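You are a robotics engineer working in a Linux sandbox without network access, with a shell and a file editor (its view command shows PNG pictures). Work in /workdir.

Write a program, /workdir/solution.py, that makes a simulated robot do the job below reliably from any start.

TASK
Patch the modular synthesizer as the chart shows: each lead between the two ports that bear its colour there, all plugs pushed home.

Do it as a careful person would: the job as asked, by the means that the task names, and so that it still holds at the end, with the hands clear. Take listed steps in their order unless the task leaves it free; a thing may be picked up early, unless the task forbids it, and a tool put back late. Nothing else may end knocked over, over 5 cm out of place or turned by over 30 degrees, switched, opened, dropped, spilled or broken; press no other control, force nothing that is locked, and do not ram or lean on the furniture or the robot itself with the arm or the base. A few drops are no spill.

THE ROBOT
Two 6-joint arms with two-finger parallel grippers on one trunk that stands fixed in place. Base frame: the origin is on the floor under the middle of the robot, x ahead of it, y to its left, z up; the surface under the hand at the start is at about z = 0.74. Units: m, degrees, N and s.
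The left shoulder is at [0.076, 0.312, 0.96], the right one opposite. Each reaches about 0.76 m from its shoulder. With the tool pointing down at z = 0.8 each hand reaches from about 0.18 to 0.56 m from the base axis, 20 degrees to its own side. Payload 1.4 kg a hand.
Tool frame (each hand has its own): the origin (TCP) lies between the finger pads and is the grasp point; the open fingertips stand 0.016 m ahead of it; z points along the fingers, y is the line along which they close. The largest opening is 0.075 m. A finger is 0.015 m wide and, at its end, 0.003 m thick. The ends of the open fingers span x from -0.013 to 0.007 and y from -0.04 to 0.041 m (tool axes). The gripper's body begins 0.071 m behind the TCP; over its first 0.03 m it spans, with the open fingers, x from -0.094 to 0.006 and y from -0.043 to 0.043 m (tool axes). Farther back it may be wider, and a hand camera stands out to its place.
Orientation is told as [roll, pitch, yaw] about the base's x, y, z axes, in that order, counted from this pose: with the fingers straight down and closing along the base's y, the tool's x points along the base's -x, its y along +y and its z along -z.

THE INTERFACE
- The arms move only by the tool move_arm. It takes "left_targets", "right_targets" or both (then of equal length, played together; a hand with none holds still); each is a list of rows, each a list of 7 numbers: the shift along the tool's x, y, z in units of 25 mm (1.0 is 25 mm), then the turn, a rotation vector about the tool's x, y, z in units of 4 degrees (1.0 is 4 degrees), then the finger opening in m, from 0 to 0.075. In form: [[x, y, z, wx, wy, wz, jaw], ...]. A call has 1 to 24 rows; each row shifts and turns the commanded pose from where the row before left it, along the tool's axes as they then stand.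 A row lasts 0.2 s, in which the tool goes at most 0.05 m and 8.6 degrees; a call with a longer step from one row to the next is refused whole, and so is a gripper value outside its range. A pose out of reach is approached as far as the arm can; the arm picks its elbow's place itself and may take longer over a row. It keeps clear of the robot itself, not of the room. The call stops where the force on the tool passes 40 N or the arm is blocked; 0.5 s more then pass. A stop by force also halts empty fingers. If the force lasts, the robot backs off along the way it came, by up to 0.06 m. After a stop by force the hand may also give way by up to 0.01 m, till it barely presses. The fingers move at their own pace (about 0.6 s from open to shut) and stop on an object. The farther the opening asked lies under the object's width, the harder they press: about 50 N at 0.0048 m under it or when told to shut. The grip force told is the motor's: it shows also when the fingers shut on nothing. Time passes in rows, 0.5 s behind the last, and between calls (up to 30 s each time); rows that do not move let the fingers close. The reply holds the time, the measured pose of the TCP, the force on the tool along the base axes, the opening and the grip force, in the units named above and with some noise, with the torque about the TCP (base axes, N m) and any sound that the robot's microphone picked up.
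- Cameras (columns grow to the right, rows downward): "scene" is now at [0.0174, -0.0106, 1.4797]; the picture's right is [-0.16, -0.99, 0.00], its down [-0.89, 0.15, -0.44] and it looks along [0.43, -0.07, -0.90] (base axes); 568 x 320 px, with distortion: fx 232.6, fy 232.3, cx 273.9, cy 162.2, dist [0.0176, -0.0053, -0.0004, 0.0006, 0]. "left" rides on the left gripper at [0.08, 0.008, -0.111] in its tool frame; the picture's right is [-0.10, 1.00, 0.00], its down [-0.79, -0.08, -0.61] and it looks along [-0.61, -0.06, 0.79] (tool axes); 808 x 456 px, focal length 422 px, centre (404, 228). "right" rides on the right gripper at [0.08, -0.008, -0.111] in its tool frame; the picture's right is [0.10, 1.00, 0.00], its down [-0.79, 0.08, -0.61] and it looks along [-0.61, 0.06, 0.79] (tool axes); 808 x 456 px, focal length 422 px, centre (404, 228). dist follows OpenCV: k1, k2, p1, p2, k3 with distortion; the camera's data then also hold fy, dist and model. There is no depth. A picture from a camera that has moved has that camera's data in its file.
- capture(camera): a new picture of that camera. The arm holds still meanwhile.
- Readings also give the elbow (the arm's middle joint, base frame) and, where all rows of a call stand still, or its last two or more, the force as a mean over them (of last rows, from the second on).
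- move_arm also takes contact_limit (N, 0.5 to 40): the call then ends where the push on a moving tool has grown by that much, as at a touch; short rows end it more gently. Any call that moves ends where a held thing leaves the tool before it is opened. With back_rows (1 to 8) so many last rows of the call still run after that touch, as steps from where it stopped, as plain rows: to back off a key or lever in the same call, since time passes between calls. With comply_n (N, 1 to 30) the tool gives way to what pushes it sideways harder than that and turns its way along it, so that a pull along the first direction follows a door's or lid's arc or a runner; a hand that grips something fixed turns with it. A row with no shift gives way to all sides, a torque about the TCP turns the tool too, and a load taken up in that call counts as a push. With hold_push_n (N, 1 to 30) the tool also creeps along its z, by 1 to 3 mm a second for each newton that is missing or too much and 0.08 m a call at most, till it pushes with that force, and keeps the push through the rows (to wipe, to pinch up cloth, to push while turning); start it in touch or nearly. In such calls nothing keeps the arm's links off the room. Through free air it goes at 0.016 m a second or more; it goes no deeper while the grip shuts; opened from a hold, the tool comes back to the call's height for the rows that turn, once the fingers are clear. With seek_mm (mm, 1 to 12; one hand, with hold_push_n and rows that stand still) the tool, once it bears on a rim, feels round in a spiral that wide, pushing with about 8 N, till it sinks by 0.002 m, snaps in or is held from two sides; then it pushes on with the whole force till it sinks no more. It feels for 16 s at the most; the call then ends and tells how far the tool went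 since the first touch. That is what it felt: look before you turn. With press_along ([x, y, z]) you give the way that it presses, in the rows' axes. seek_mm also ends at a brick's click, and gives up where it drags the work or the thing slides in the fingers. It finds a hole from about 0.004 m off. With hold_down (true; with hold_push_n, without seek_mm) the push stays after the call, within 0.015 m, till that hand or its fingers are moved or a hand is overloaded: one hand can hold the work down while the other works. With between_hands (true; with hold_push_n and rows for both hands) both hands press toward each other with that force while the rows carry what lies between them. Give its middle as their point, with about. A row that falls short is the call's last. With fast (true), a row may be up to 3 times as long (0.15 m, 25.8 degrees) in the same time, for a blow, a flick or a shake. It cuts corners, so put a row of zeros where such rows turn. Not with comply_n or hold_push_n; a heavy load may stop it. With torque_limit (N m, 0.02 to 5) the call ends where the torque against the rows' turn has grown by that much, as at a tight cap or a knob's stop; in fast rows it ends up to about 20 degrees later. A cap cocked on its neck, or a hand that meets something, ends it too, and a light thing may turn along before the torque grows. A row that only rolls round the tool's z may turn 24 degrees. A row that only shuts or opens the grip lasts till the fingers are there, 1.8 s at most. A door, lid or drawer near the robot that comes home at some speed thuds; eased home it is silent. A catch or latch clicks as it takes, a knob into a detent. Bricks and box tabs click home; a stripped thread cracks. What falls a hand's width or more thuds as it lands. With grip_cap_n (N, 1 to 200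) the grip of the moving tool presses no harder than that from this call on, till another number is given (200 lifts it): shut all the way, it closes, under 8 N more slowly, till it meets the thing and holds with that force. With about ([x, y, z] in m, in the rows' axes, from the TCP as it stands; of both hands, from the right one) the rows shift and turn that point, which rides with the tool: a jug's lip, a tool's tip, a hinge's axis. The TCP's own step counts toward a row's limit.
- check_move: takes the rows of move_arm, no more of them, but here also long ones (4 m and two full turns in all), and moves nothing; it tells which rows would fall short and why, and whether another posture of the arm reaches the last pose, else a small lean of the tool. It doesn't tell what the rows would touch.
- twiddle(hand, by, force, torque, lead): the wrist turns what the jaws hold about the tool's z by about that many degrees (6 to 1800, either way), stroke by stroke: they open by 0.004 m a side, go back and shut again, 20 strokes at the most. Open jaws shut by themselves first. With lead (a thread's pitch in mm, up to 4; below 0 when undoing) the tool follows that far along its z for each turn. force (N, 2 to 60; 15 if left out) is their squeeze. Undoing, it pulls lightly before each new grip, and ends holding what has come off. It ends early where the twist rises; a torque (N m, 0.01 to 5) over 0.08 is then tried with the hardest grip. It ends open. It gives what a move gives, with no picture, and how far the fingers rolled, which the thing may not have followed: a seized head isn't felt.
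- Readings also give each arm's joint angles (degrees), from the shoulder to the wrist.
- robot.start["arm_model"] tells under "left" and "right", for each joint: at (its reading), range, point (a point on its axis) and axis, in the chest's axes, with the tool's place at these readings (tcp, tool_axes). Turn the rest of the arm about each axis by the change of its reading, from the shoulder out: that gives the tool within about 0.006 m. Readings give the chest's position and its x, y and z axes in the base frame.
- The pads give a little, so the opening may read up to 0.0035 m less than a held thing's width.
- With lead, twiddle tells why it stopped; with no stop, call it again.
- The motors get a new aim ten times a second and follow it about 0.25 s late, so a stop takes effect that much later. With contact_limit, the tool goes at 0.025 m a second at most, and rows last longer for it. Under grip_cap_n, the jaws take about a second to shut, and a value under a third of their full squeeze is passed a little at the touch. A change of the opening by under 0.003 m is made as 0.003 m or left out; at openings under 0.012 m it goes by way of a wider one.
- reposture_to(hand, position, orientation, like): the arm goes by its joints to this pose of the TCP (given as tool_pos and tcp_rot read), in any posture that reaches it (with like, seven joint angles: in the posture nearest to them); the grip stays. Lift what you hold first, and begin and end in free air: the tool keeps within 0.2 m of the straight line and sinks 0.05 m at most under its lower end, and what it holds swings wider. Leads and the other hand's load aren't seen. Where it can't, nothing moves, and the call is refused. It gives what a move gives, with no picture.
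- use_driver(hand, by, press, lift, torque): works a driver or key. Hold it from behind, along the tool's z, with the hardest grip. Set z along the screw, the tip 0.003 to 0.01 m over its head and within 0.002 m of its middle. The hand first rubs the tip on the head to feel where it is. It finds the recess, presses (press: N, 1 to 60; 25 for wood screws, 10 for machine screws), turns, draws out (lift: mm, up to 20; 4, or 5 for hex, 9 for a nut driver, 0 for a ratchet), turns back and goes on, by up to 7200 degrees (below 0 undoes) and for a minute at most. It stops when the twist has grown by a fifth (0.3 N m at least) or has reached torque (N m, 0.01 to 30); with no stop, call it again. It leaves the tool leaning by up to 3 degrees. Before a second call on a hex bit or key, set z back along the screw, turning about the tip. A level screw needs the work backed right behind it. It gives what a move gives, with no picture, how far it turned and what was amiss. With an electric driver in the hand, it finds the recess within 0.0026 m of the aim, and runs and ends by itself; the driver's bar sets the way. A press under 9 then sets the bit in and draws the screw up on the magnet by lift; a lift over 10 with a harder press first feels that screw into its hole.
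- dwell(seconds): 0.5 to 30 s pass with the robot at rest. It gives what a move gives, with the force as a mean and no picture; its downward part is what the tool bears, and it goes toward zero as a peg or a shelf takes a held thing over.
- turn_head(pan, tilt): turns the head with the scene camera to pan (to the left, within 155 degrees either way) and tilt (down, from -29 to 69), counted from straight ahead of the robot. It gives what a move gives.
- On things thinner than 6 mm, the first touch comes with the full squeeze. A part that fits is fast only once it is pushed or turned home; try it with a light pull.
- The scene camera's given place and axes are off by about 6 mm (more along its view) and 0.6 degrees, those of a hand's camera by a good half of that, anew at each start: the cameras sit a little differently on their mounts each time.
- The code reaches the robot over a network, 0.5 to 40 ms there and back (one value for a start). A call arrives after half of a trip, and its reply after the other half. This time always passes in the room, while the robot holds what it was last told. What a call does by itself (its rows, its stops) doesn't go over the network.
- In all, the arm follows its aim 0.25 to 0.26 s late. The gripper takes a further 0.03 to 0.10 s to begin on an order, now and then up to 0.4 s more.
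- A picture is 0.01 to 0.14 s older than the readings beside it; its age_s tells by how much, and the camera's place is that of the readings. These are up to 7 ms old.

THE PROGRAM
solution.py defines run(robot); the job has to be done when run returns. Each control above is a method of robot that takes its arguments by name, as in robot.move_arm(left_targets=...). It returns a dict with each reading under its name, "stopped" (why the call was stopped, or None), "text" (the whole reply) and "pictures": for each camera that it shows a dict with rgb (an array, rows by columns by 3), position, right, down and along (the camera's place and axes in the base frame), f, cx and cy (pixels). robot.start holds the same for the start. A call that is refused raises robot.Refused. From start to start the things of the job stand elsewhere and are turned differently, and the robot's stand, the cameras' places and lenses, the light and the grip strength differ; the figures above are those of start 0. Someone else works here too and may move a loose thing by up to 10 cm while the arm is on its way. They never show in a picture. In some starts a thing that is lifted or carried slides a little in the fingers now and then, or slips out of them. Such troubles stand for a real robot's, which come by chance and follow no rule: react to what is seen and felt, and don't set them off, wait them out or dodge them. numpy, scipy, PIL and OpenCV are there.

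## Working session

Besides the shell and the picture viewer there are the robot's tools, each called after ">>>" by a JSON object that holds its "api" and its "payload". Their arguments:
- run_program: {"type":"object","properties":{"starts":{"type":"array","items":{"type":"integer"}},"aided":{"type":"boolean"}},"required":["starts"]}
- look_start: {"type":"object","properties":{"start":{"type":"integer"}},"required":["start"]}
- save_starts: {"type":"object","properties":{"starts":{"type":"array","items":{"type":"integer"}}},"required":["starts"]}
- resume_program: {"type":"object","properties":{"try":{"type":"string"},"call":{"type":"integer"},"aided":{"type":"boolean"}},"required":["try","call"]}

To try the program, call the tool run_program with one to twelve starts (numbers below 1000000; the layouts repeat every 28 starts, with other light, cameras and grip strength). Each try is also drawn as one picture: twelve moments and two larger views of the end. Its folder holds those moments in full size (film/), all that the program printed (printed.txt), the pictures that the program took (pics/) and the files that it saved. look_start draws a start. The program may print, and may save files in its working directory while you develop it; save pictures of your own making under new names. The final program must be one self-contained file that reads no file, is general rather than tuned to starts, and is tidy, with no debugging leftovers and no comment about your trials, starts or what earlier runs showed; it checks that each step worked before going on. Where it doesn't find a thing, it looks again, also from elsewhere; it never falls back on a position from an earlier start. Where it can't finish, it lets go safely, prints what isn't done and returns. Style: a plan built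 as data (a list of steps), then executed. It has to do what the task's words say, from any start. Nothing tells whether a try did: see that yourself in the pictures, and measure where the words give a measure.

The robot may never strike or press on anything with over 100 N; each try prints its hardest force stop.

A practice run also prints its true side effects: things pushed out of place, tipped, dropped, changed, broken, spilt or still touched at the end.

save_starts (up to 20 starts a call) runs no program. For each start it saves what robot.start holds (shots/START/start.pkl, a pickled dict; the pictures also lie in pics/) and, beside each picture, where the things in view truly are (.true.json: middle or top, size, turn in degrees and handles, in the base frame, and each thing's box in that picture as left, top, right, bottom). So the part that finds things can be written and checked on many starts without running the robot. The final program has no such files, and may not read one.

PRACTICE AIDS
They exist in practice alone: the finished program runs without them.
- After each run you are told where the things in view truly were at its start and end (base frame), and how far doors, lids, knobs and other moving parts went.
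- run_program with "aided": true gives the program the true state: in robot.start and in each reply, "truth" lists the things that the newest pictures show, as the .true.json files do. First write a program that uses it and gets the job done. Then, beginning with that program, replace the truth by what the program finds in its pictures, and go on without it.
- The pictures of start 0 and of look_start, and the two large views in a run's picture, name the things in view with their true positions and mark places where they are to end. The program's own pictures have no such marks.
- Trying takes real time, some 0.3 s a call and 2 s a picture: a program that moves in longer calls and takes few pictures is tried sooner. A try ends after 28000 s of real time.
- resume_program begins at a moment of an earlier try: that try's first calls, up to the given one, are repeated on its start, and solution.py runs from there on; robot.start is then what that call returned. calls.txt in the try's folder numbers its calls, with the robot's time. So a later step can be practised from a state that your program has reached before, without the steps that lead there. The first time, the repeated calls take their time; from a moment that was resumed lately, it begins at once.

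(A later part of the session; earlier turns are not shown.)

```bash
cd /workdir && cat src/f_rig.py dev.py mk.sh
```

```text
# ---------------------------------------------------------------- moving and looking

OPEN = 0.075
SWING_ROWS = 5      # one swing of a hanging lead; a move that starts and ends over as many rows leaves it calm
# Balls (x, y, z, radius) that cover a hand behind its fingertips, in its tool frame.
HAND_BALLS = np.array([(-0.008, 0, -0.018, 0.020), (-0.022, 0, -0.048, 0.034), (-0.044, 0, -0.088, 0.056),
                       (-0.044, 0, -0.135, 0.045), (-0.055, 0, -0.185, 0.050), (0.086, 0, -0.120, 0.032),
                       (0.030, 0, -0.135, 0.022)])
BALL_RADII = np.r_[HAND_BALLS[:, 3], [0.048] * 9]
BASE_PLATE = np.array([(-0.3, -0.5, 0.78), (0.155, 0.5, 0.86)])
HEAD_POST = np.array([(-0.1, -0.04, 0.78), (0.06, 0.04, 1.5)])
CASE = np.array([(-0.030, -0.165, -0.048), (0.109, 0.165, 0.0)])
PATCH_FIELD = np.array([(-0.006, -0.143, 0.0), (0.082, 0.143, 0.036)])


class Trouble(Exception):
    """A step did not work."""


def lifted(pose, height):
    return frame(p=UP * height) @ pose


def compass(degrees):
    return np.array([np.cos(np.radians(degrees)), np.sin(np.radians(degrees)), 0])


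def box_distance(box, points):
    beyond = np.maximum(box[0] - points, points - box[1])
    return np.linalg.norm(np.maximum(beyond, 0), axis=-1) + np.minimum(beyond.max(-1), 0)


def balls(tool, pivots, axes):
    """The centres of the balls that cover a hand and its arm."""
    motor = pivots[4] + 0.012 * axes[4] * np.sign(axes[4] @ (pivots[4] - pivots[5]))
    return np.vstack([apply(tool, HAND_BALLS[:, :3]), motor, np.linspace(pivots[3], pivots[2], 5),
                      np.linspace(pivots[2], pivots[1], 4)[1:]])


class Hand:
    """One arm, moved and read in true poses."""

    def __init__(self, rig, name):
        self.rig, self.name = rig, name
        self.side = 1 if name == 'left' else -1
        self.link = Linkage(rig.robot.start, name)
        self.commanded = self.told
        self.jaw = min(self.width, OPEN)
        self.held = None            # the plug in the fingers, in the tool frame
        self.cast = np.array([0.03, 0.08], np.float32)
        self.calibrated = False

    @property
    def other(self):
        return self.rig.hands[self.name == 'left']

    @property
    def told(self):
        return tool_pose(self.rig.reply, self.name)

    @property
    def q(self):
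        rounded = np.radians(self.rig.reply[self.name + '_joint angles'])[self.link.used]
        q = self.link.solve(self.told, rounded)
        return rounded if q is None else q

    @property
    def pose(self):
        return self.link.true_pose(self.q)

    @property
    def width(self):
        return self.rig.reply[self.name + '_gripper_width']

    def angles(self, pose, spare=1.0):
        """The joint angles for a pose, or None if they come within spare degrees of a limit."""
        q = self.link.angles_for(pose, self.q)
        return q if self.link.slack(q) >= spare else None

    def in_reach(self, pose, about=np.zeros(3)):
        """The pose, tipped forward about a point of the tool frame as far as the arm needs to get there."""
        for tilt in np.radians(np.arange(0, 33, 4)):
            tipped = pose @ frame(turn((0, -tilt, 0)), about) @ frame(p=-about)
            if self.angles(tipped, 6.0) is not None:
                return tipped
        return pose

    def rows(self, poses):
        """The rows of move_arm that lead the commanded pose through these poses, as they are read."""
        steps = [inverse(a) @ b for a, b in zip([self.commanded] + poses, poses)]
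        return [[float(v) for v in (*step[:3, 3] / 0.025, *np.degrees(rotvec(step[:3, :3])) / 4, self.jaw)]
                for step in steps]

    def send(self, rows, **options):
        return self.rig.call('move_arm', **{self.name + '_targets': rows}, **options)

    def resync(self):
        self.commanded = self.told

    def go(self, *poses, **options):
        return self.rig.move({self: poses}, **options)

    def shift(self, by, step=0.01, **options):
        """Shifts the commanded pose in a straight line. Tells whether it got there without a stop."""
        n = int(np.linalg.norm(by) / step) + 1
        return self.rig.play({self: [frame(p=np.asarray(by) * (k + 1) / n) @ self.commanded for k in range(n)]}, **options)

    def settle(self, pose, tries=3):
        """Goes to a pose near by and works the rest of the error out against the joints' friction."""
        if np.any(np.greater(gap(pose, self.pose), (0.015, 2.0))):
            self.go(pose, step=0.015)
        for _ in range(tries):
            now, commanded = self.pose, self.commanded
            LOG('   settle', np.round((pose - now)[:3, 3] * 1000, 1), round(gap(pose, now)[1], 1))
            if np.all(np.less(gap(pose, now), (0.001, 0.7))):
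                break
            axes = pose[:3, :3] @ now[:3, :3].T @ commanded[:3, :3]
            self.rig.play({self: [frame(axes, (commanded + pose - now)[:3, 3])]})

    def grip(self, jaw, **options):
        self.jaw = jaw
        self.send([[0, 0, 0, 0, 0, 0, jaw]], **options)

    def look(self):
        view = self.rig.picture(self.name)
        view.pose, view.cast = self.pose @ self.link.camera_in_tool(), self.cast
        return view

    def aimed_at(self, point, distance, bearing, dip):
        """The tool pose whose camera sees the point, from a bearing and down by dip (degrees), clear of the fingers."""
        axes, aim = tool_axes(0, dip - 64, bearing), self.link.camera[:3, 3] + distance * np.array([-0.44, 0, 0.90])
        return self.in_reach(frame(axes, point - axes @ aim), aim)


class Rig:
    """The robot, with what it has learnt about itself and about the room."""

    def __init__(self, robot):
        self.robot, self.reply = robot, robot.start
        self.hands = [Hand(self, name) for name in HANDS]
        self.calibration = Calibration({hand.name: hand.link for hand in self.hands})
        self.panel = Panel()
        self.chart = chart_pose(0.50, 0.0, 0.0)
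        self.moved = True
        self.pops = 0       # heard and not accounted for; a plug pops as it leaves its port

    def call(self, control, **arguments):
        try:
            self.reply = getattr(self.robot, control)(**arguments)
        except self.robot.Refused as refusal:
            raise Trouble(f'a call was refused: {refusal}')
        self.pops += self.heard('pop')
        self.moved = control != 'dwell'
        return self.reply

    def heard(self, sound):
        return any(line.startswith('heard') and sound in line for line in self.reply['text'].splitlines())

    def picture(self, camera):
        """A picture taken at rest."""
        if self.moved:
            self.call('dwell', seconds=0.5)
        return View(self.robot.capture(camera=camera)['pictures'][camera])

    def clearance(self, angles, alone=False):
        """The least room (m) round the arms that have these joint angles; an arm left out stays where it is."""
        true, told = {}, {}
        for hand in self.hands:
            link, q = hand.link, angles[hand] if hand in angles else hand.q
            true[hand], told[hand] = balls(*link.chain(q + link.offsets, link.seat())), balls(*link.chain(q))
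        rooms = [(np.linalg.norm(a[:, None] - b[None], axis=2) - BALL_RADII[:, None] - BALL_RADII).min()
                 for a, b in (true.values(), told.values()) if not alone]
        for hand in angles:
            centres = true[hand]
            distances = [centres[:, 2] - TABLE_Z, box_distance(CARD, apply(inverse(self.chart), centres)) - 0.01]
            distances += [box_distance(box, c) for box in (BASE_PLATE, HEAD_POST) for c in (centres, told[hand])]
            if self.calibration.rough:
                local = apply(inverse(self.calibration.panel()), centres)
                distances += [box_distance(CASE, local), box_distance(PATCH_FIELD, local) + (np.arange(len(local)) < 2)]
            margins = np.min(distances, 0) - BALL_RADII
            rooms.append(margins[:-2].min())
        return min(rooms)

    def choose(self, options, room=0.008, spare=6.0, alone=False, index=False):
        """The first of the options {hand: pose} that is in reach and clear, else the clearest."""
        best = (-0.004, None)
        for k, option in enumerate(options):
            angles = {hand: hand.angles(pose, spare) for hand, pose in option.items()}
            if all(q is not None for q in angles.values()):
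                clearance = self.clearance(angles, alone)
                if clearance > best[0]:
                    best = (clearance, k if index else option)
                if clearance >= room:
                    break
        if best[1] is None:
            raise Trouble('no pose in reach is clear')
        return best[1]

    def play(self, paths, **options):
        """Leads the commanded poses along paths {hand: poses}. Tells whether they got through without a stop."""
        for first in range(0, max(map(len, paths.values())), 24):
            parts = {hand: poses[first:first + 24] for hand, poses in paths.items()}
            reply = self.call('move_arm', **{hand.name + '_targets': hand.rows(part) for hand, part in parts.items()},
                              **options)
            for hand, part in parts.items():
                hand.commanded = hand.told if reply['stopped'] else part[-1]
            if reply['stopped']:
                self.check_holds()
                return False
        self.check_holds()
        return True

    def squeeze(self, hands, newtons):
        self.call('move_arm', **{hand.name + '_targets': [[0.0] * 7] for hand in hands}, grip_cap_n=newtons)

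    def check_holds(self):
        lost = [hand for hand in self.hands if hand.held is not None and hand.width < 0.006]
        for hand in lost:
            hand.held = None
        if lost:
            raise Trouble('a plug has slipped out')

    def joint_paths(self, goals):
        """Closely spaced joint angles {hand: angles} from the commanded poses through goals {hand: poses}."""
        paths = {}
        for hand, poses in goals.items():
            start = hand.link.solve(hand.commanded, hand.q)
            stops = [hand.q if start is None else start]
            stops += [hand.angles(pose) for pose in (*map(hand.in_reach, poses[:-1]), poses[-1])]
            if any(q is None for q in stops):
                return None
            paths[hand] = np.vstack([stops[:1]] + [np.linspace(a, b, 13)[1:] for a, b in zip(stops, stops[1:])])
        return paths

    def move(self, goals, step=0.035, spin=7.5, ease=False, **options):
        """Moves the hands through goals {hand: poses}, by their joints. Only a call with options may stop early."""
        paths = self.joint_paths(goals)
        if paths is None:
            raise Trouble('a pose is out of reach')
        tools = [[hand.link.chain(q)[0] for q in path] for hand, path in paths.items()]
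        costs = np.max([[np.max(np.divide(gap(a, b), (step, spin))) for a, b in zip(t, t[1:])] for t in tools], 0)
        along = np.r_[0, np.cumsum(costs + 1e-9)]
        paces = np.ones(int(along[-1]) + 1)
        if ease:
            paces = np.convolve(paces, np.ones(SWING_ROWS))
        marks = np.minimum(np.cumsum(paces) / paces.sum(), 1) * along[-1]
        done = self.play({hand: [hand.link.chain(q)[0] for q in interp1d(along, path, axis=0)(marks)]
                          for hand, path in paths.items()}, **options)
        if options:
            return done
        misses = np.array([gap(hand.commanded, hand.told) for hand in goals])
        LOG('   arrived', np.round(misses * [1000, 1], 1).tolist())
        for hand, (distance, angle) in zip(goals, misses):
            if distance > 0.007 or angle > 2.5:
                hand.resync()
        if not done or (misses > (0.025, 10)).any():
            raise Trouble('a move was stopped or fell short')
        return True

    def travel(self, goals, **pace):
        """Moves the hands to goals {hand: pose} by the lowest way that is clear."""
        best, starts = (-np.inf, None), {hand: hand.pose for hand in goals}
        rest = {hand: hand.q for hand in self.hands if hand not in goals}
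        for up, down in ((0, 0), (0.06, 0), (0, 0.06), (0.06, 0.06), (0.12, 0.06), (0.06, 0.12), (0.12, 0.12), (0.2, 0.2)):
            route = {hand: [lifted(starts[hand], up)] * bool(up) + [lifted(goal, down)] * bool(down) + [goal]
                     for hand, goal in goals.items()}
            paths = self.joint_paths(route)
            if paths is None:
                continue
            rooms = [self.clearance({**rest, **dict(zip(paths, qs))}) for qs in list(zip(*paths.values()))[::2]]
            room = min(rooms) - min(rooms[0], rooms[-1], 0.02)
            best = max(best, (room, route), key=lambda item: item[0])
            if room > -0.002:
                break
        LOG('   travel', round(best[0], 3), best[1] and [len(r) for r in best[1].values()])
        if best[0] < -0.03:
            raise Trouble('there is no clear way')
        self.move(best[1], **pace)

    def sight_panel(self, hand, view, guess=None):
        """Finds the panel in a hand's picture and learns from it. Gives the panel's pose as that hand has to take
        it, and sets the picture's pose by the panel; or gives None."""
        expected = inverse(view.pose) @ (self.calibration.panel() if guess is None else guess)
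        found = self.panel.locate(view, expected, hand.calibrated and guess is None)
        if found is None:
            LOG('   panel', hand.name, 'not found')
            return None
        in_camera, places = found
        if not self.panel.learnt:
            self.panel.learn(view, in_camera)
        seen = hand.pose @ hand.link.camera_in_tool() @ in_camera
        shift = apply(seen - self.calibration.panel(), places)
        if hand.calibrated and np.linalg.norm(shift[:, :2], axis=1).mean() > 0.005 + abs(shift[:, 2].mean()):
            LOG('   PANEL MOVED', np.round(seen[:3, 3], 4))
            self.calibration.place_panel(seen)
        self.calibration.add(hand.name, hand.q, in_camera, places)
        self.calibration.fit()
        view.pose = self.calibration.panel() @ inverse(in_camera)
        LOG('   panel', hand.name, len(places), np.round(gap(view.pose @ inverse(hand.link.camera_in_tool()), hand.pose) * np.array([1000, 1]), 1))
        return hand.pose @ hand.link.camera_in_tool() @ in_camera

    def sight_with_both(self, views):
        """sight_panel for pictures {hand: view}, of which one at least has to show the panel."""
        panels = {hand: self.sight_panel(hand, view) for hand, view in views.items()}
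        if all(panel is None for panel in panels.values()):
            panels = {hand: self.sight_panel(hand, view, find_panel_roughly(view)[1]) for hand, view in views.items()}
        if all(panel is None for panel in panels.values()):
            raise Trouble('the panel is not to be seen')
        return {hand: self.calibration.panel() if panel is None else panel for hand, panel in panels.items()}
import pickle, time, os
_log = None
def LOG(*a):
    global _log
    if _log is None: _log = open('log.txt', 'w')
    print(*a, file=_log, flush=True)
class Counted:
    def __init__(self, robot, n=0): self._r = robot; self.n = n; self.start = robot.start; self.Refused = robot.Refused; self.truth = None; self.synth = None
    def __getattr__(self, k):
        f = getattr(self._r, k)
        def g(**kw):
            r = f(**kw); self.n += 1
            if k == 'capture':
                self.truth = (self.truth or [])[-40:] + list(r.get('truth') or [])
                self.synth = ([getattr(self, 'synth')] + [t for t in self.truth if 'synth' in t['name']])[-1]
                LOG(f'#{self.n} capture', kw['camera'])
            elif 'time' in r:
                hs = [h for h in HANDS if h + '_targets' in kw]
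                extra = [l[:150] for l in r['text'].split('\n') if not l.startswith(('left_', 'right_', 'left joints', 'right joints', 'chest', 'head', 'time', 'stopped', 'stops so far'))]
                LOG(f'#{self.n} {k} t={r["time"]}', {a: b for a, b in kw.items() if 'targets' not in a and a != 'press_along'} or '',
                    *[f"{h[0].upper()} {len(kw[h + '_targets'])} {r[h + '_tool_pos']} F{r[h + '_ft_force']} w{r[h + '_gripper_width']}/{r[h + '_gripper_force']}" for h in hs], (r['stopped'] or '')[:110], extra or '')
            return r
        return g
def KEEP(rig, view, tag, *plugs):
    """saves a view with its pose and plugs for later study"""
    name = f'v{rig.robot.n:04d}_{tag}'
    while os.path.exists(name + '.pkl'): name += '+'
    ok, png = cv2.imencode('.jpg', view.rgb[..., ::-1], [1, 97])
    pickle.dump(dict(jpg=png, pose=view.pose, f=view.f, c=view.c, dist=view.dist, cast=view.cast, plugs=plugs,
                     truth=[(t['name'], np.array(t['centre']) - gauge(rig), t.get('tilt')) for t in (rig.robot.truth or [])[-30:] if 'plug' in t['name']],
                     tools=[(h.pose, h.width) for h in rig.hands], cams=[h.link.camera_in_tool() for h in rig.hands],
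                     panel=rig.calibration.panel() if rig.calibration.rough else None), open(name + '.pkl', 'wb'))
def CHECKPOINT(job, name):
    if os.path.exists(f'ck_{job.rig.robot.n}_{name}.pkl'): return
    rig = job.rig; robot = rig.robot; rig.robot = None; sheet = rig.panel.sheet; rig.panel.sheet = None; reply = rig.reply
    rig.reply = {k: v for k, v in reply.items() if k != 'pictures'}
    import io
    class P(pickle.Pickler):
        def reducer_override(self, o):
            if isinstance(o, type) and globals().get(o.__name__) is o: return str, ('CLS' + o.__name__,)
            return NotImplemented
    def flat(o): return {k: v for k, v in o.__dict__.items()}
    st = dict(n=robot.n, start={k: v for k, v in robot.start.items()}, reply=rig.reply, chart=rig.chart,
              hands=[({k: v for k, v in flat(h).items() if k not in ('rig', 'link')}, flat(h.link)) for h in rig.hands],
              cal={k: v for k, v in flat(rig.calibration).items() if k != 'linkages'}, panel={k: v for k, v in flat(rig.panel).items() if k != 'sheet'},
              job={k: ({c: h.name for c, h in v.items()} if k == 'nearest' else v) for k, v in flat(job).items() if k not in ('rig', 'hands', 'troubles')})
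    st['start'] = dict(st['start'], pictures={k: dict(p, rgb=p['rgb'][:8, :8]) for k, p in st['start']['pictures'].items()})
    pickle.dump(st, open(f'ck_{robot.n}_{name}.pkl', 'wb')); LOG('CHECKPOINT', name, robot.n)
    rig.robot, rig.panel.sheet, rig.reply = robot, sheet, reply
def restore(robot, path):
    st = pickle.load(open(path, 'rb'))
    r = Counted(robot, st['n']); r.start = st['start']; job = Job(r); rig = job.rig; rig.reply = st['reply']; rig.chart = st['chart']
    for h, (d, l) in zip(rig.hands, st['hands']): h.__dict__.update(d); h.link.__dict__.update(l)
    rig.calibration.__dict__.update(st['cal']); rig.panel.__dict__.update(st['panel']); job.__dict__.update(st['job'])
    for h in rig.hands: h.calibrated = True
    job.nearest = {c: rig.hands[HANDS.index(n)] for c, n in job.nearest.items()}
    return job
def draw_plug(view, plug, im=None, col=(255, 0, 255), S=1):
    im = view.rgb.copy() if im is None else im
    for uv in outlines(view, (plug[0][None], plug[1][None]))[0][0]:
        if np.all(np.abs(uv) < 5000): cv2.circle(im, tuple(np.round((uv + .5) * S - .5).astype(int).tolist()), 1, col, -1)
    return im
def gauge(rig):
    t = getattr(rig.robot, 'synth', None)
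    return np.zeros(3) if t is None else (np.array(t['centre']) - apply(rig.calibration.panel(), (0.0395, 0, 0))) * (1, 1, 0)
def true_plug(rig, colour, c, within):
    ts = [t for t in rig.robot.truth or [] if t['name'].startswith(colour + ' plug') and np.linalg.norm(np.array(t['centre']) - gauge(rig) - c) < within]
    return (np.array(ts[-1]['centre']) - gauge(rig), ts[-1].get('tilt')) if ts else None
def TRUTH(rig, colour, hand):
    plug = carried(hand.pose, hand.held)
    return f"tilt {np.degrees(np.arccos(-plug[1][2])):.1f} " + TRUE(rig, colour, plug)
def TRUE(rig, colour, plug):
    t = true_plug(rig, colour, middle(plug), 0.04)
    return '' if not t else f"true d {np.round((t[0] - middle(plug)) * 1000, 1)} tilt {t[1]}"
def DEV_FIX(rig, colour, plug, around):
    t = true_plug(rig, colour, around, 0.12)
    if t and np.linalg.norm(t[0] - middle(plug)) > 0.008:
        LOG('   DEV_FIX used'); return t[0] - UP * 0.011, -UP
    return plug
def DEV_TROUBLE(job):
    job.troubles = getattr(job, 'troubles', 0) + 1
    CHECKPOINT(job, 'trouble')
    if job.troubles >= MAX_TROUBLES: raise SystemExit
MAX_TROUBLES = 12
#!/bin/bash
cat src/*.py dev.py "$@" > solution.py
```

```bash
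cd /workdir && sed -n 1,310p src/g_job.py
```

```text
# ---------------------------------------------------------------- the job

PICK_SLANT, TAKE_SLANT, SEAT_SLANT = 57.0, 63.0, 21.0
SEATABLE, TURNABLE = (2.0, 33.0), (2.0, 74.0)       # slants from which a plug is pushed home, or turned at the wall
HEADINGS = (35, 50, 65, 80, 20)     # of a hand over a port, turned inward from straight ahead; the handiest first
# Pushes on a plug till it snaps in: the force (N), and the tilts (degrees) toward the camera and sideways.
PUSHES = ((24, 0, 0), (30, 0, 0), (30, -4, 0), (30, 4, 0), (30, 0, 3), (30, 0, -3), (30, -7, 0), (24, 0, 0))


class Job:
    def __init__(self, robot):
        self.rig = Rig(robot)
        self.hands = self.rig.hands
        self.leads = {}         # colour: its two ports, from the chart
        self.seated = {}        # port: colour
        self.inspected = {}     # the same, at the last check
        self.nearest = {}       # colour: the hand that last saw that lead lying loose
        self.setbacks = 0       # in the step in work; each one changes the way in which it is tried again

    @property
    def panel(self):
        return self.rig.calibration.panel()

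    @property
    def holders(self):
        return [hand for hand in self.hands if hand.held is not None]

    def rest_pose(self, hand):
        return frame(tool_axes(0, -10, 0), (0.27, 0.40 * hand.side, 1.0))

    def rest(self, *hands):
        self.rig.travel({hand: self.rest_pose(hand) for hand in hands or self.hands})

    # ------------------------------------------------------------ getting to know the scene

    def survey(self):
        """Finds the panel and the chart roughly, with the head's camera."""
        rig = self.rig
        for hand in self.hands:
            hand.jaw = OPEN
        rig.move({hand: [frame(tool_axes(0, 0, 0), (0.25, 0.45 * hand.side, 1.02))] for hand in self.hands})
        if self.setbacks:
            rig.call('turn_head', pan=(0, 20, -20)[self.setbacks % 3], tilt=60)
        scene = rig.picture('scene')
        (panel_score, panel), (chart_score, chart) = find_panel_roughly(scene), find_chart(scene)
        LOG('survey', round(panel_score, 2), round(chart_score, 2))
        if panel_score < 0.4 or chart_score < 0.3:
            raise Trouble('the synthesizer or its chart is not to be seen')
        rig.calibration.place_panel(panel)
        rig.chart = stood_on_table(chart, scene.pose[:3, 3])

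    def calibrate(self, hand):
        """Learns from the panel how a hand and its camera truly stand."""
        rig, views, sightings = self.rig, [], 0
        if self.setbacks:
            self.survey()
        for y, distance, bearing, dip in ((0, .28, 0, 56), (-.05, .22, -35, 55), (.06, .2, -80, 62),
                                          (0, .24, -10, 42), (.05, .22, 20, 60)):
            hand.go(hand.aimed_at(apply(self.panel, (0.03, y * hand.side, 0)), distance, bearing * hand.side, dip))
            views.append(hand.look())
            seen = rig.sight_panel(hand, views[-1], None if sightings else find_panel_roughly(views[-1])[1]) is not None
            if seen and not sightings:
                hand.cast = colour_cast(views[-1], self.panel)
            sightings += seen
        LOG('cast', hand.cast, sightings)
        if sightings < 4:
            raise Trouble('the panel is not seen clearly enough')
        tips = find_finger_tips(views, hand.link.camera, hand.width) or []
        rig.calibration.tips[hand.name] = [(corner, (uv - views[0].c) / views[0].f) for corner, uv in tips]
        rig.calibration.fit()
        hand.calibrated = True
        self.rest(hand)

    def read_chart(self):
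        rig, hand = self.rig, self.hands[1 - self.setbacks % 2]
        if self.setbacks > 1:
            scene = rig.picture('scene')
            rig.chart = stood_on_table(find_chart(scene)[1], scene.pose[:3, 3])
        aim, distance = apply(rig.chart, (0.045, 0, 0)), (0.40, 0.44, 0.46, 0.38)[self.setbacks % 4]
        hand.jaw = 0.0
        rig.travel(rig.choose({hand: hand.aimed_at(aim, distance, -12 * hand.side, dip)} for dip in (24, 18, 12)))
        view = hand.look()
        self.rest(hand)
        score, chart = find_chart(view)
        KEEP(rig, view, 'chart')
        leads = read_dots(view, chart) if score > 0.5 else None
        LOG('chart', round(score, 2), leads)
        if not leads:
            raise Trouble('the chart cannot be read')
        self.leads, rig.chart = leads, stood_on_table(chart, view.pose[:3, 3])

    # ------------------------------------------------------------ fetching a lead

    def level(self, point):
        """The height of a plug's axis if it lies at this place."""
        over_case = box_distance(CASE[:, :2], apply(inverse(self.panel), point)[:2]) < 0
        return PANEL_Z + RADIUS if over_case else TABLE_Z + 0.012

    def loose_plugs(self, view, colour, least=0.5):
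        """The plugs of a colour that a picture shows lying about."""
        found = [(score, plug) for score, plug in spot_plugs(view, colour, self.level)
                 if score > 0.4 and not behind_chart(self.rig.chart, view.pose[:3, 3], middle(plug))]
        for score, plug in found: LOG('   plug', colour, round(score, 2), np.round(middle(plug), 4), np.round(plug[1], 2), TRUE(self.rig, colour, plug))
        return [plug for score, plug in found if score > max(least, 0.85 * found[0][0])]

    def vantages(self, colour):
        """Where to look for a lead: at the trays first, then over the whole table."""
        hands = sorted(self.hands, key=lambda hand: hand is not self.nearest.get(colour))
        spots = [(hand, 0.34, 0.315, 90, 88) for hand in hands]
        spots += [(hand, x, y, 0, 78) for y in (0.12, 0.36) for hand in hands for x in (0.40, 0.31, 0.49, 0.23)]
        for hand, x, y, bearing, dip in spots:
            aim = np.array([x, self.panel[1, 3] + y * hand.side, TABLE_Z + 0.02])
            yield hand, [hand.aimed_at(aim, 0.33, bearing * hand.side, dip - less) for less in (0, 12, 24)]

    def grasps(self, plugs):
        """Ways {hand: pose} to pick up one of these plugs, the handiest first, each with its plug and hold."""
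        for slant in (PICK_SLANT, 72, -PICK_SLANT, 90, -90):
            for plug in sorted(plugs, key=lambda p: abs(p[0][0] - 0.35)):
                for hand in sorted(self.hands, key=lambda h: -h.side * plug[0][1]):
                    yield {hand: picking(plug, hold_at(slant))}, plug, hold_at(slant)

    def search(self, colour):
        """Looks for a loose plug that a hand can pick up: (hand, plug, hold)."""
        for hand, poses in self.vantages(colour):
            try:
                hand.jaw = 0.0
                self.rig.travel(self.rig.choose({hand: pose, hand.other: self.rest_pose(hand.other)} for pose in poses))
                view = hand.look()
                for other in set(self.leads) - set(self.seated.values()) - set(self.nearest) - {colour}:
                    if len(self.loose_plugs(view, other)) == 2:
                        self.nearest[other] = hand
                plugs = self.loose_plugs(view, colour)
                KEEP(self.rig, view, 'loose_' + colour, *plugs)
                ways = list(self.grasps(plugs))
                best = self.rig.choose(({h: lifted(pose, 0.012) for h, pose in way[0].items()} for way in ways), alone=True, index=True)
            except Trouble as trouble:
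                LOG('   search:', trouble)
                continue
            return (*ways[best][0], *ways[best][1:])
        raise Trouble(f'the {colour} lead is not to be found')

    def pick_up(self, colour):
        rig = self.rig
        hand, plug, hold = self.search(colour)
        self.nearest[colour], hand.jaw = hand, 0.028
        for height in (0.07, 0.018, 0.018):
            rig.travel({hand: lifted(picking(plug, hold), height), hand.other: self.rest_pose(hand.other)})
            view = hand.look()
            mask_fingers(view, [(hand.pose, hand.width)], middle(plug))
            plugs = self.loose_plugs(view, colour, 0.45)
            KEEP(rig, view, 'loose_' + colour, *plugs)
            if not plugs:
                raise Trouble(f'the {colour} plug is no longer there')
            before, plug = plug, min(plugs, key=lambda p: np.linalg.norm(middle(p) - middle(plug)))
            if height < 0.05 and np.linalg.norm((middle(plug) - middle(before))[:2]) < 0.008:
                break
        grasp = picking(plug, hold)
        hand.go(lifted(grasp, 0.010))
        hand.settle(lifted(grasp, 0.010), 2)
        hand.shift(-UP * 0.024, 0.002, contact_limit=6)
        self.close_on(hand, hold)
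        hand.go(*(lifted(grasp, height) for height in (0.03, 0.10, 0.18) if hand.angles(lifted(grasp, height)) is not None))

    def close_on(self, hand, hold):
        hand.grip(0.0, grip_cap_n=200)
        if not 0.0075 < hand.width < 0.0125:
            hand.grip(0.028)
            raise Trouble('the fingers did not close on the plug')
        hand.held = hold

    # ------------------------------------------------------------ getting a plug into each hand

    def hang_pose(self, holder):
        roll = np.radians(-90 if slant_of(holder.held) > -20 else 90) * holder.side
        return frame(tool_axes(0, -60, -30 * holder.side) @ turn(UP * roll), (0.35, 0.15 * holder.side, 1.22))

    def passing(self, holder):
        """Poses in which the hands pass each other between hanging a lead and holding it side by side."""
        side = holder.side
        return {holder: frame(tool_axes(-45 * side, -15, 30 * side), (0.39, 0.30 * side, 1.11)),
                holder.other: frame(tool_axes(0, -50, 50 * side), (0.34, 0.14 * side, 0.95))}

    def take_free_end(self, colour, holder):
        """Lets the lead hang from one hand and takes its other plug with the other."""
        rig, taker, side = self.rig, holder.other, holder.side
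        high = self.hang_pose(holder)
        if gap(holder.pose, high)[0] > 0.02:
            self.rest(taker)
            here = holder.pose[:3, 3]
            holder.go(frame(high[:3, :3], (*(here[:2] * 0.8 + high[:2, 3] * 0.2), max(here[2], 1.13))), high, step=0.025, ease=True)
        around = holder.pose[:3, 3] - high[:3, :3] @ holder.held[1] * 0.055 + (0.018, 0.012 * side, -0.315)
        heading = compass((60, 45, 75)[self.setbacks % 3] * side)
        try:
            self.catch(colour, taker, (around, -UP), heading)
        except Trouble:
            taker.resync()
            taker.shift(-heading * np.clip((taker.pose[:3, 3] - around) @ heading + 0.1, 0, 0.1), 0.02)
            raise
        CHECKPOINT(self, 'taken')
        passing, facing = self.passing(holder), self.facing(0.19)
        rig.move({hand: [passing[hand], facing[hand]] for hand in self.hands})

    def catch(self, colour, hand, plug, heading):
        """Closes in along a heading on a plug that hangs about where it is expected, and grips it."""
        hold = hold_at(TAKE_SLANT, 0.0165, DEEP_PAD)

        def sight(*searches):
            view = hand.look()
            for spread, lean in searches:
                mask_fingers(view, [(hand.pose, hand.width)], middle(plug))
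                score, found = find_hanging(view, colour, plug, spread, lean)
                LOG('   hanging', round(score, 2), np.round((found[0] - plug[0]) * 1000, 1), np.round(found[1], 2), np.round((middle(carried(inverse(hand.pose), found)) - middle(hold)) * 1000, 1), TRUE(self.rig, colour, found))
                if score > 0.52:
                    break
            KEEP(self.rig, view, 'hang_' + colour, found)
            if score < 0.4:
                raise Trouble('the hanging plug is not to be seen')
            return found

        def grasp(short=0.0):
            """The hand stays upright, so that the cord passes between the fingers; the pads right a plug that leans."""
            return gripping((middle(plug) - UP * BARREL / 2 - short * heading, -UP), hold, heading)

        hand.jaw = OPEN
        self.rig.travel({hand: lifted(grasp(0.09), 0.02)})
        plug = sight((0.025, 0.15), (0.04, 0.4))
        hand.jaw = jaw = min(0.04 + 0.05 * np.linalg.norm(plug[1][:2]), OPEN)
        hand.go(grasp(0.045), step=0.015)
        first = plug = sight((0.01, 0.15), (0.02, 0.3))
        hand.go(grasp(0.003), step=0.015)
        for _ in range(8):
            before, plug = plug, sight((0.008, 0.15))
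            if np.linalg.norm(middle(plug) - middle(first)) > 0.035:
                break
            if gap(grasp(), hand.pose)[0] > 0.007:
                hand.go(grasp(), step=0.015)
            elif np.linalg.norm(middle(plug) - middle(before)) < 0.007:
                hand.settle(grasp())
                self.close_on(hand, hold)
                view = hand.look()
                mask_fingers(view, [(hand.pose, hand.width)], middle(plug))
                score, hand.held = fit_hold([view], colour, hand.pose, hold, (0.005, 0.005, 8))
                LOG('   caught', round(score, 2), round(slant_of(hand.held), 1), np.round(np.array(grip_of(hand.held)) * 1000, 1))
                KEEP(self.rig, view, 'caught_' + colour, carried(hand.pose, hand.held))
                if firmly_held(hand.held, TURNABLE, -0.003):
                    return
                hand.held = None
                hand.grip(jaw)
        raise Trouble('the hanging plug does not keep still')

    def hand_back(self, hand):
        """Lets go of a badly held plug so that it hangs from the other hand."""
        holder, side = hand.other, hand.other.side
        high = self.hang_pose(holder)
        low = frame(tool_axes(0, -55, 60 * side), high[:3, 3] + (0, 0.045 * side, -0.26))
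        passing, facing = self.passing(holder), self.facing(0.19)
        self.rig.move({h: [facing[h], passing[h], last] for h, last in ((holder, high), (hand, low))})
        hand.held = None
        hand.grip(0.04)
        hand.go(frame(p=-0.08 * compass(60 * side)) @ low)

    # ------------------------------------------------------------ turning plugs in the fingers

    def facing(self, height=0.12):
        """Poses over the panel from which each hand sees the ports and the other's plug."""
        centre = apply(self.panel, (-0.005, 0, height)) * (1, 0.6, 1)
        return {hand: frame(tool_axes(0, -12, -28 * hand.side), centre + (0, 0.093 * hand.side, 0)) for hand in self.hands}

    def measure(self, colour, hands, spread, tag):
        """Looks with both cameras and learns how these hands hold their plugs, which may have changed by spread
        (m, degrees). Gives the views, the panel as each hand has to take it, and the hands whose plugs were not seen."""
        views = {hand: hand.look() for hand in self.hands}
        panels = self.rig.sight_with_both(views)
        tools = {hand: view.pose @ inverse(hand.link.camera_in_tool()) for hand, view in views.items()}
        unseen = []
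        for hand in hands:
            for view in views.values():
                mask_fingers(view, [(tools[h], h.width) for h in self.hands], middle(carried(tools[hand], hand.held)))
            for widths in (spread, (0.007, 0.004, 22)):
                score, hold = fit_hold(list(views.values()), colour, tools[hand], hand.held, widths)
                if min(score + 0.1, plug_score(views[hand], colour, carried(tools[hand], hold))) > 0.48:
                    break
            if score > 0.33:
                hand.held = hold
            else:
                unseen.append(hand)
            LOG('   hold', hand.name, round(score, 2) if widths is spread else str(round(score, 2)) + '1', np.round(hold[0] * 1000, 1), round(slant_of(hold), 1), np.round(np.array(grip_of(hold)) * 1000, 1), TRUTH(self.rig, colour, hand))
            for view in views.values(): KEEP(self.rig, view, f'{tag}_{colour}_{hand.name}', carried(tools[hand], hold))
        return views, panels, unseen

    def wall_pose(self, hand, slant, depth, panel):
        """The tool pose that has the pin's tip so deep in the case's back wall, with the plug turned to this slant."""
        axes = panel[:3, :3] @ tool_axes(0, -17, -8 * hand.side)
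        spot = (CASE[1, 0] + PIN_RADIUS - depth, 0.09 * hand.side - np.clip(self.panel[1, 3] / 2, -0.05, 0.05), -0.012)
        tip = tip_of(swivelled(hand.held, slant))
        return hand.in_reach(frame(axes, apply(panel, spot) - axes @ tip), tip)

    def swivel(self, turning, panels):
        """Presses the pins against the case's back wall, lightly held, till the plugs lie nearly along the fingers."""
        rig = self.rig

        def pose(hand, done, depth, height=0.0):
            if hand not in turning:
                done, depth = 0, -0.012
            slant = slant_of(hand.held) * (1 - done) + SEAT_SLANT * done
            return lifted(self.wall_pose(hand, slant, depth, panels[hand]), height)

        rig.move({h: [pose(h, 0, -0.012, 0.11), pose(h, 0, -0.008, 0.02), pose(h, 0, -0.008)] for h in self.hands})
```

```bash
cd /workdir && sed -n 311,605p src/g_job.py
```

```text
        CHECKPOINT(self, 'wall')
        rig.squeeze(turning, 3)
        rig.move({hand: [pose(hand, done, depth) for done, depth in ((0, 0.002), (0.25, 0.007), (1, 0.008))]
                  for hand in turning}, step=0.003, contact_limit=25)
        outward = self.panel[:3, 0]
        for _ in range(3):
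            short = {hand: (hand.pose - pose(hand, 1, 0))[:3, 3] @ outward for hand in turning}
            LOG('   short', np.round(np.array(list(short.values())) * 1000, 1))
            if max(short.values()) < 0.0015:
                break
            rig.play({hand: [frame(p=-outward * np.clip(by, 0, 0.005)) @ hand.commanded] for hand, by in short.items()})
        rig.squeeze(turning, 200)
        for hand in turning:
            hand.held = swivelled(hand.held, SEAT_SLANT)
        facing = self.facing()
        rig.move({h: [pose(h, 0, -0.01), pose(h, 0, -0.01, 0.12), facing[h]] for h in self.hands})

    def ready_both(self, colour):
        """Gets both held plugs fit for the ports. Tells whether they are; if not, a badly held one now hangs free."""
        self.rig.move({hand: [lifted(hand.pose, max(0.0, pose[2, 3] - hand.pose[2, 3])), pose]
                       for hand, pose in self.facing().items()})
        for attempt in range(3):
            _, panels, unseen = self.measure(colour, self.hands, (0.003, 0.003, 9), 'before' if attempt == 0 else 'after')
            for hand in self.hands:
                if hand in unseen or not firmly_held(hand.held, TURNABLE):
                    self.hand_back(hand)
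                    return False
            turning = [hand for hand in self.hands if not firmly_held(hand.held, SEATABLE)]
            if not turning:
                return True
            self.swivel(turning, panels)
        raise Trouble('a plug does not turn in the fingers')

    # ------------------------------------------------------------ plugging in

    def station(self, hand, hold, port, headings=HEADINGS):
        """Poses for a hand over a port, with room to rock a plug in, and for the other hand to watch from the side."""
        side, spot = hand.side, apply(self.panel, PORTS[port])
        options = [{hand: gripping((spot + UP * 0.024, -UP), hold, compass(-heading * side)),
                    hand.other: frame(tool_axes(0, -18, bearing * side), spot + (ahead, -apart * side, 0.09))}
                   for heading in headings
                   for apart, ahead, bearing in ((0.15, 0, 45), (0.17, 0, 45), (0.15, 0.03, 60), (0.17, -0.03, 40))]
        rocked = frame(turn(np.radians([0, -8, 0])), (0, 0, 0.018))
        return options[self.rig.choose(({**o, hand: o[hand] @ rocked} for o in options), room=0.018, index=True)]

    def hover(self, colour, hand, port, headings):
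        """Brings a held plug over its port. Gives the hand's view there, the port's place and the hand's heading."""
        for _ in range(3):
            station = self.station(hand, hand.held, port, headings)
            rise = np.clip(2 * np.linalg.norm((station[hand] - hand.pose)[:2, 3]), 0.02, 0.08)
            self.rig.move({h: [lifted(pose, rise if h is hand else 0.03), pose] for h, pose in station.items()})
            CHECKPOINT(self, 'over')
            views, panels, _ = self.measure(colour, [hand], (0.002, 0.0012, 4), 'seat')
            if not firmly_held(hand.held, (-5, 40), 0.0025):
                raise Trouble('the plug has slid in the fingers')
            spot = apply(panels[hand], PORTS[port])
            error = tip_of(carried(hand.pose, hand.held)) - spot
            LOG('   tip - port', np.round(error * 1000, 1), np.round(carried(hand.pose, hand.held)[1], 2))
            if np.linalg.norm(error[:2]) < 0.012:
                return views[hand], spot, -station[hand][:3, 0]
        raise Trouble('the plug does not come over its port')

    def seat(self, colour, hand, port):
        for attempt in range(3):
            view, spot, heading = self.hover(colour, hand, port, np.roll(HEADINGS, -attempt))
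            aside = cord_across(view, set(self.seated.values()) - {'white'}, apply(self.panel, PORTS[port]))
            if aside is not None:
                self.brush(hand, spot, aside)
            self.lower_pin(hand, spot, heading)
            if self.push_home(hand, spot):
                self.seated[port] = colour
                return self.let_go(hand)
            hand.shift(UP * 0.035, 0.005)
            hand.resync()
        raise Trouble('the plug does not go home')

    def brush(self, hand, spot, way):
        """Brushes a cord off a port with the held plug's pin."""
        for along, height in ((-0.007, 0.008), (-0.007, 0.0015), (0.003, 0.0015), (0.013, 0.0012), (0.009, 0.008)):
            miss = spot + along * way + height * UP - tip_of(carried(hand.pose, hand.held))
            hand.settle(frame(p=miss) @ hand.pose, 2)

    def lower_pin(self, hand, spot, heading):
        """Lowers the pin till it touches; where that is beside the port's mouth, it aims anew."""
        aim = spot - 0.0005 * heading * (1, 1, 0)
        for retry in range(3):
            if retry:
                hand.shift(UP * 0.008)
            for height in (0.007, 0.0025):
                hand.settle(gripping((aim + UP * (PIN + height), -UP), hand.held, heading))
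            hand.shift(-UP * (PIN + 0.0045), 0.002, contact_limit=8)
            miss = tip_of(carried(hand.pose, hand.held)) - spot
            LOG('   nose', round((miss[2] + PIN) * 1000, 1), np.round(miss * 1000, 1))
            if miss[2] < -0.002 or np.linalg.norm(miss[:2]) < 0.0012:
                return
            aim = aim - 0.6 * np.clip(miss, -0.003, 0.003) * (1, 1, 0)

    def push_home(self, hand, spot):
        """Feels the pin into the port and pushes, rocking the plug if it binds. Tells whether it snapped in."""
        def depth():
            return spot[2] - tip_of(carried(hand.pose, hand.held))[2]

        def push(rows, force, **options):
            down = [float(v) for v in -UP @ hand.pose[:3, :3]]
            hand.send(rows, hold_push_n=force, press_along=down, **options)
            hand.resync()
            self.rig.check_holds()
            LOG('   nose', round((PIN - depth()) * 1000, 1), self.rig.heard('snap'))
            return self.rig.heard('snap')

        if depth() < 0.0025:
            if push([[0.0] * 7] * 4, PUSHES[0][0], seek_mm=6):
                return True
            if depth() < 0.006:
                return False
        for before, now in zip(PUSHES[:1] + PUSHES, PUSHES):
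            _, pitch, lean = np.subtract(now, before) / 4 / 6
            rows = [[0.0] * 7] * 2 + [[0, 0, 0, float(lean), float(pitch), 0, 0]] * 6
            if push(rows, now[0], about=[float(v) for v in hand.held[0]]):
                return True
        return False

    def let_go(self, hand):
        """Takes the push off a seated plug, opens and draws back."""
        push = self.rig.reply[hand.name + '_ft_force'][2]
        hand.shift(UP * np.clip((push - 3) / 3500, 0.0002, 0.006))
        hand.held = None
        hand.grip(0.02)
        hand.go(hand.pose @ frame(p=(0.004, 0, -0.03)), lifted(hand.pose @ frame(p=(0.03, 0, -0.06)), 0.02))

    def regrip(self, hand, port, height=0.0):
        """Grips the plug that stands in a port, so far from home. Gives the port's place."""
        rig, hold = self.rig, hold_at(SEAT_SLANT, 0.016)
        station = self.station(hand, hold, port)
        heading, hand.jaw = -station[hand][:3, 0], 0.022
        station[hand] = lifted(station[hand] @ frame(p=(0.03, 0, -0.03)), 0.01)
        rig.move({h: [lifted(pose, 0.04), pose] for h, pose in station.items()})
        spot = apply(rig.sight_with_both({h: h.look() for h in self.hands})[hand], PORTS[port])
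        grasp = gripping((spot + UP * height, -UP), hold, heading)
        hand.go(grasp @ frame(p=(0.015, 0, -0.015)), grasp, step=0.01)
        hand.settle(grasp, 2)
        self.close_on(hand, hold)
        return spot

    def unplug(self, hand, port):
        """Draws a lead's one seated plug out again."""
        self.regrip(hand, port)
        del self.seated[port]
        pops = self.rig.pops
        hand.shift(UP * 0.03, 0.003)
        self.rig.pops = pops
        hand.resync()
        hand.go(lifted(hand.pose, 0.06))

    # ------------------------------------------------------------ one lead, whatever has happened to it

    def patch(self, colour):
        ports = self.leads.get(colour, ())
        for _ in range(12):
            done = [port for port in ports if port in self.seated]
            if len(done) == len(ports):
                return
            if done:
                self.unplug(self.holders[0].other if self.holders else self.hands[ports.index(done[0])], done[0])
            elif not self.holders:
                self.pick_up(colour)
                CHECKPOINT(self, 'picked')
            elif len(self.holders) == 1:
                self.take_free_end(colour, self.holders[0])
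            elif self.ready_both(colour):
                CHECKPOINT(self, 'turned')
                for hand, port in zip(self.hands, ports):
                    self.seat(colour, hand, port)
                    CHECKPOINT(self, 'seated')
        raise Trouble('the plugs cannot be got into a good hold')

    # ------------------------------------------------------------ checking the work

    def doubtful_plugs(self):
        """Looks at the plugs that went in. Gives {port: (score, height)} of those that are not seen to be home."""
        rig, doubtful = self.rig, dict.fromkeys(self.seated, (0.0, 0.0))
        for y, bearing, dip in ((0.06, -10, 50), (0.06, -70, 58), (0.06, 25, 56)):
            for hand in self.hands:
                if not any(PORTS[port][1] * hand.side > 0 for port in doubtful):
                    continue
                aim, hand.jaw = apply(self.panel, (0.035, y * hand.side, 0.01)), 0.0
                rig.travel(rig.choose({hand: hand.aimed_at(aim, 0.25, bearing * hand.side, dip + more),
                                       hand.other: self.rest_pose(hand.other)} for more in (0, 6, -6, 12)))
                view = hand.look()
                rig.sight_with_both({hand: view})
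                KEEP(rig, view, 'end')
                for port in list(doubtful):
                    spot = apply(self.panel, PORTS[port])
                    mask_fingers(view, [(hand.pose, hand.width)], spot)
                    score, height = find_standing(view, self.seated[port], spot)
                    LOG('   standing', port, self.seated[port], round(score, 2), round(height * 1000, 1))
                    doubtful[port] = best_of([doubtful[port], (score, height)])
                    if score > 0.36 and height < 0.0035:
                        del doubtful[port]
        self.rest()
        return doubtful

    def inspect(self):
        """Pushes home a plug that stands proud and strikes off one that is out. One that is only hidden, behind
        others, counts as home by its snap."""
        if self.seated == self.inspected and not self.rig.pops:
            return
        doubtful = self.doubtful_plugs()
        LOG('faults', doubtful, self.rig.pops)
        for rank, (port, (score, height)) in enumerate(sorted(doubtful.items(), key=lambda item: item[1])):
            if score > 0.36:
                colour = self.seated.pop(port)
                hand = self.hands[self.leads[colour].index(port)]
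                if self.push_home(hand, self.regrip(hand, port, height)):
                    self.seated[port] = colour
                self.let_go(hand)
            elif score < 0.15 or rank < self.rig.pops:
                del self.seated[port]
        self.inspected, self.rig.pops = dict(self.seated), 0

    # ------------------------------------------------------------ after trouble

    def back_off(self):
        """Grips firmly what is held, frees the empty fingers and rises clear."""
        for hand in self.hands:
            hand.resync()
            hand.grip(0.0 if hand.held is not None else max(hand.jaw, 0.022), grip_cap_n=200)
        self.rig.move({h: [h.in_reach(lifted(h.pose, np.clip(0.92 - h.pose[2, 3], 0, 0.12)))] for h in self.hands}, step=0.02)

    def put_down(self):
        """Lays what is held on the table beside the case; on the panel if the lead's other end is in."""
        if len(self.holders) == 2:
            self.hand_back(self.hands[1])
        for hand in self.holders:
            if len(self.seated) % 2:
                hand.go(self.facing(0.06)[hand], step=0.02)
            else:
                low = frame(tool_axes(0, -30, -80 * hand.side), (0.34, self.panel[1, 3] + 0.24 * hand.side, 0.785))
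                self.rig.travel({hand: frame(p=(0, 0.12 * hand.side, 0.22)) @ low, hand.other: self.rest_pose(hand.other)})
                hand.go(low, step=0.02)
            hand.held = None
            hand.grip(0.03)
            hand.go(lifted(hand.pose, 0.08))


# ---------------------------------------------------------------- the plan

Step = namedtuple('Step', 'name action arguments tries vital')


def make_plan(job):
    """The steps in their order. The second round of patching has work only where the first has left some."""
    preparation = [Step('find the synthesizer', job.survey, (), 4, True),
                   *(Step(f'gauge the {hand.name} arm', job.calibrate, (hand,), 3, True) for hand in job.hands[::-1]),
                   Step('read the chart', job.read_chart, (), 6, True)]
    patching = [*(Step(f'patch the {colour} lead', job.patch, (colour,), 7, False) for colour in LEAD_HUES),
                Step('check that the plugs are home', job.inspect, (), 3, False)]
    return preparation + patching + patching


def attempt(action, *arguments):
    """Carries out an action. Gives the trouble that ended it, or None."""
    try:
        action(*arguments)
    except Trouble as trouble:
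        LOG('TROUBLE', trouble)
        return trouble
    return None


def execute(job, step):
    """Tries a step till it has worked. Tells whether it has."""
    LOG('=======', step.arguments[0] if step.action == job.patch else step.name)
    for job.setbacks in range(step.tries):
        trouble = attempt(step.action, *step.arguments)
        if trouble is None:
            CHECKPOINT(job, 'done')
            return True
        DEV_TROUBLE(job)
        attempt(job.back_off)
    print(f'Could not {step.name}: {trouble}.')
    return False


def run(robot):
    job = Job(Counted(robot))
    for step in make_plan(job):
        if not execute(job, step):
            attempt(job.put_down)
            if step.vital or job.holders:
                break
    attempt(job.rest)
    left = [colour for colour, ports in job.leads.items() if not set(ports) <= set(job.seated)]
    if left or not job.leads:
        print('Not patched:', ', '.join(left) or 'any lead')
```

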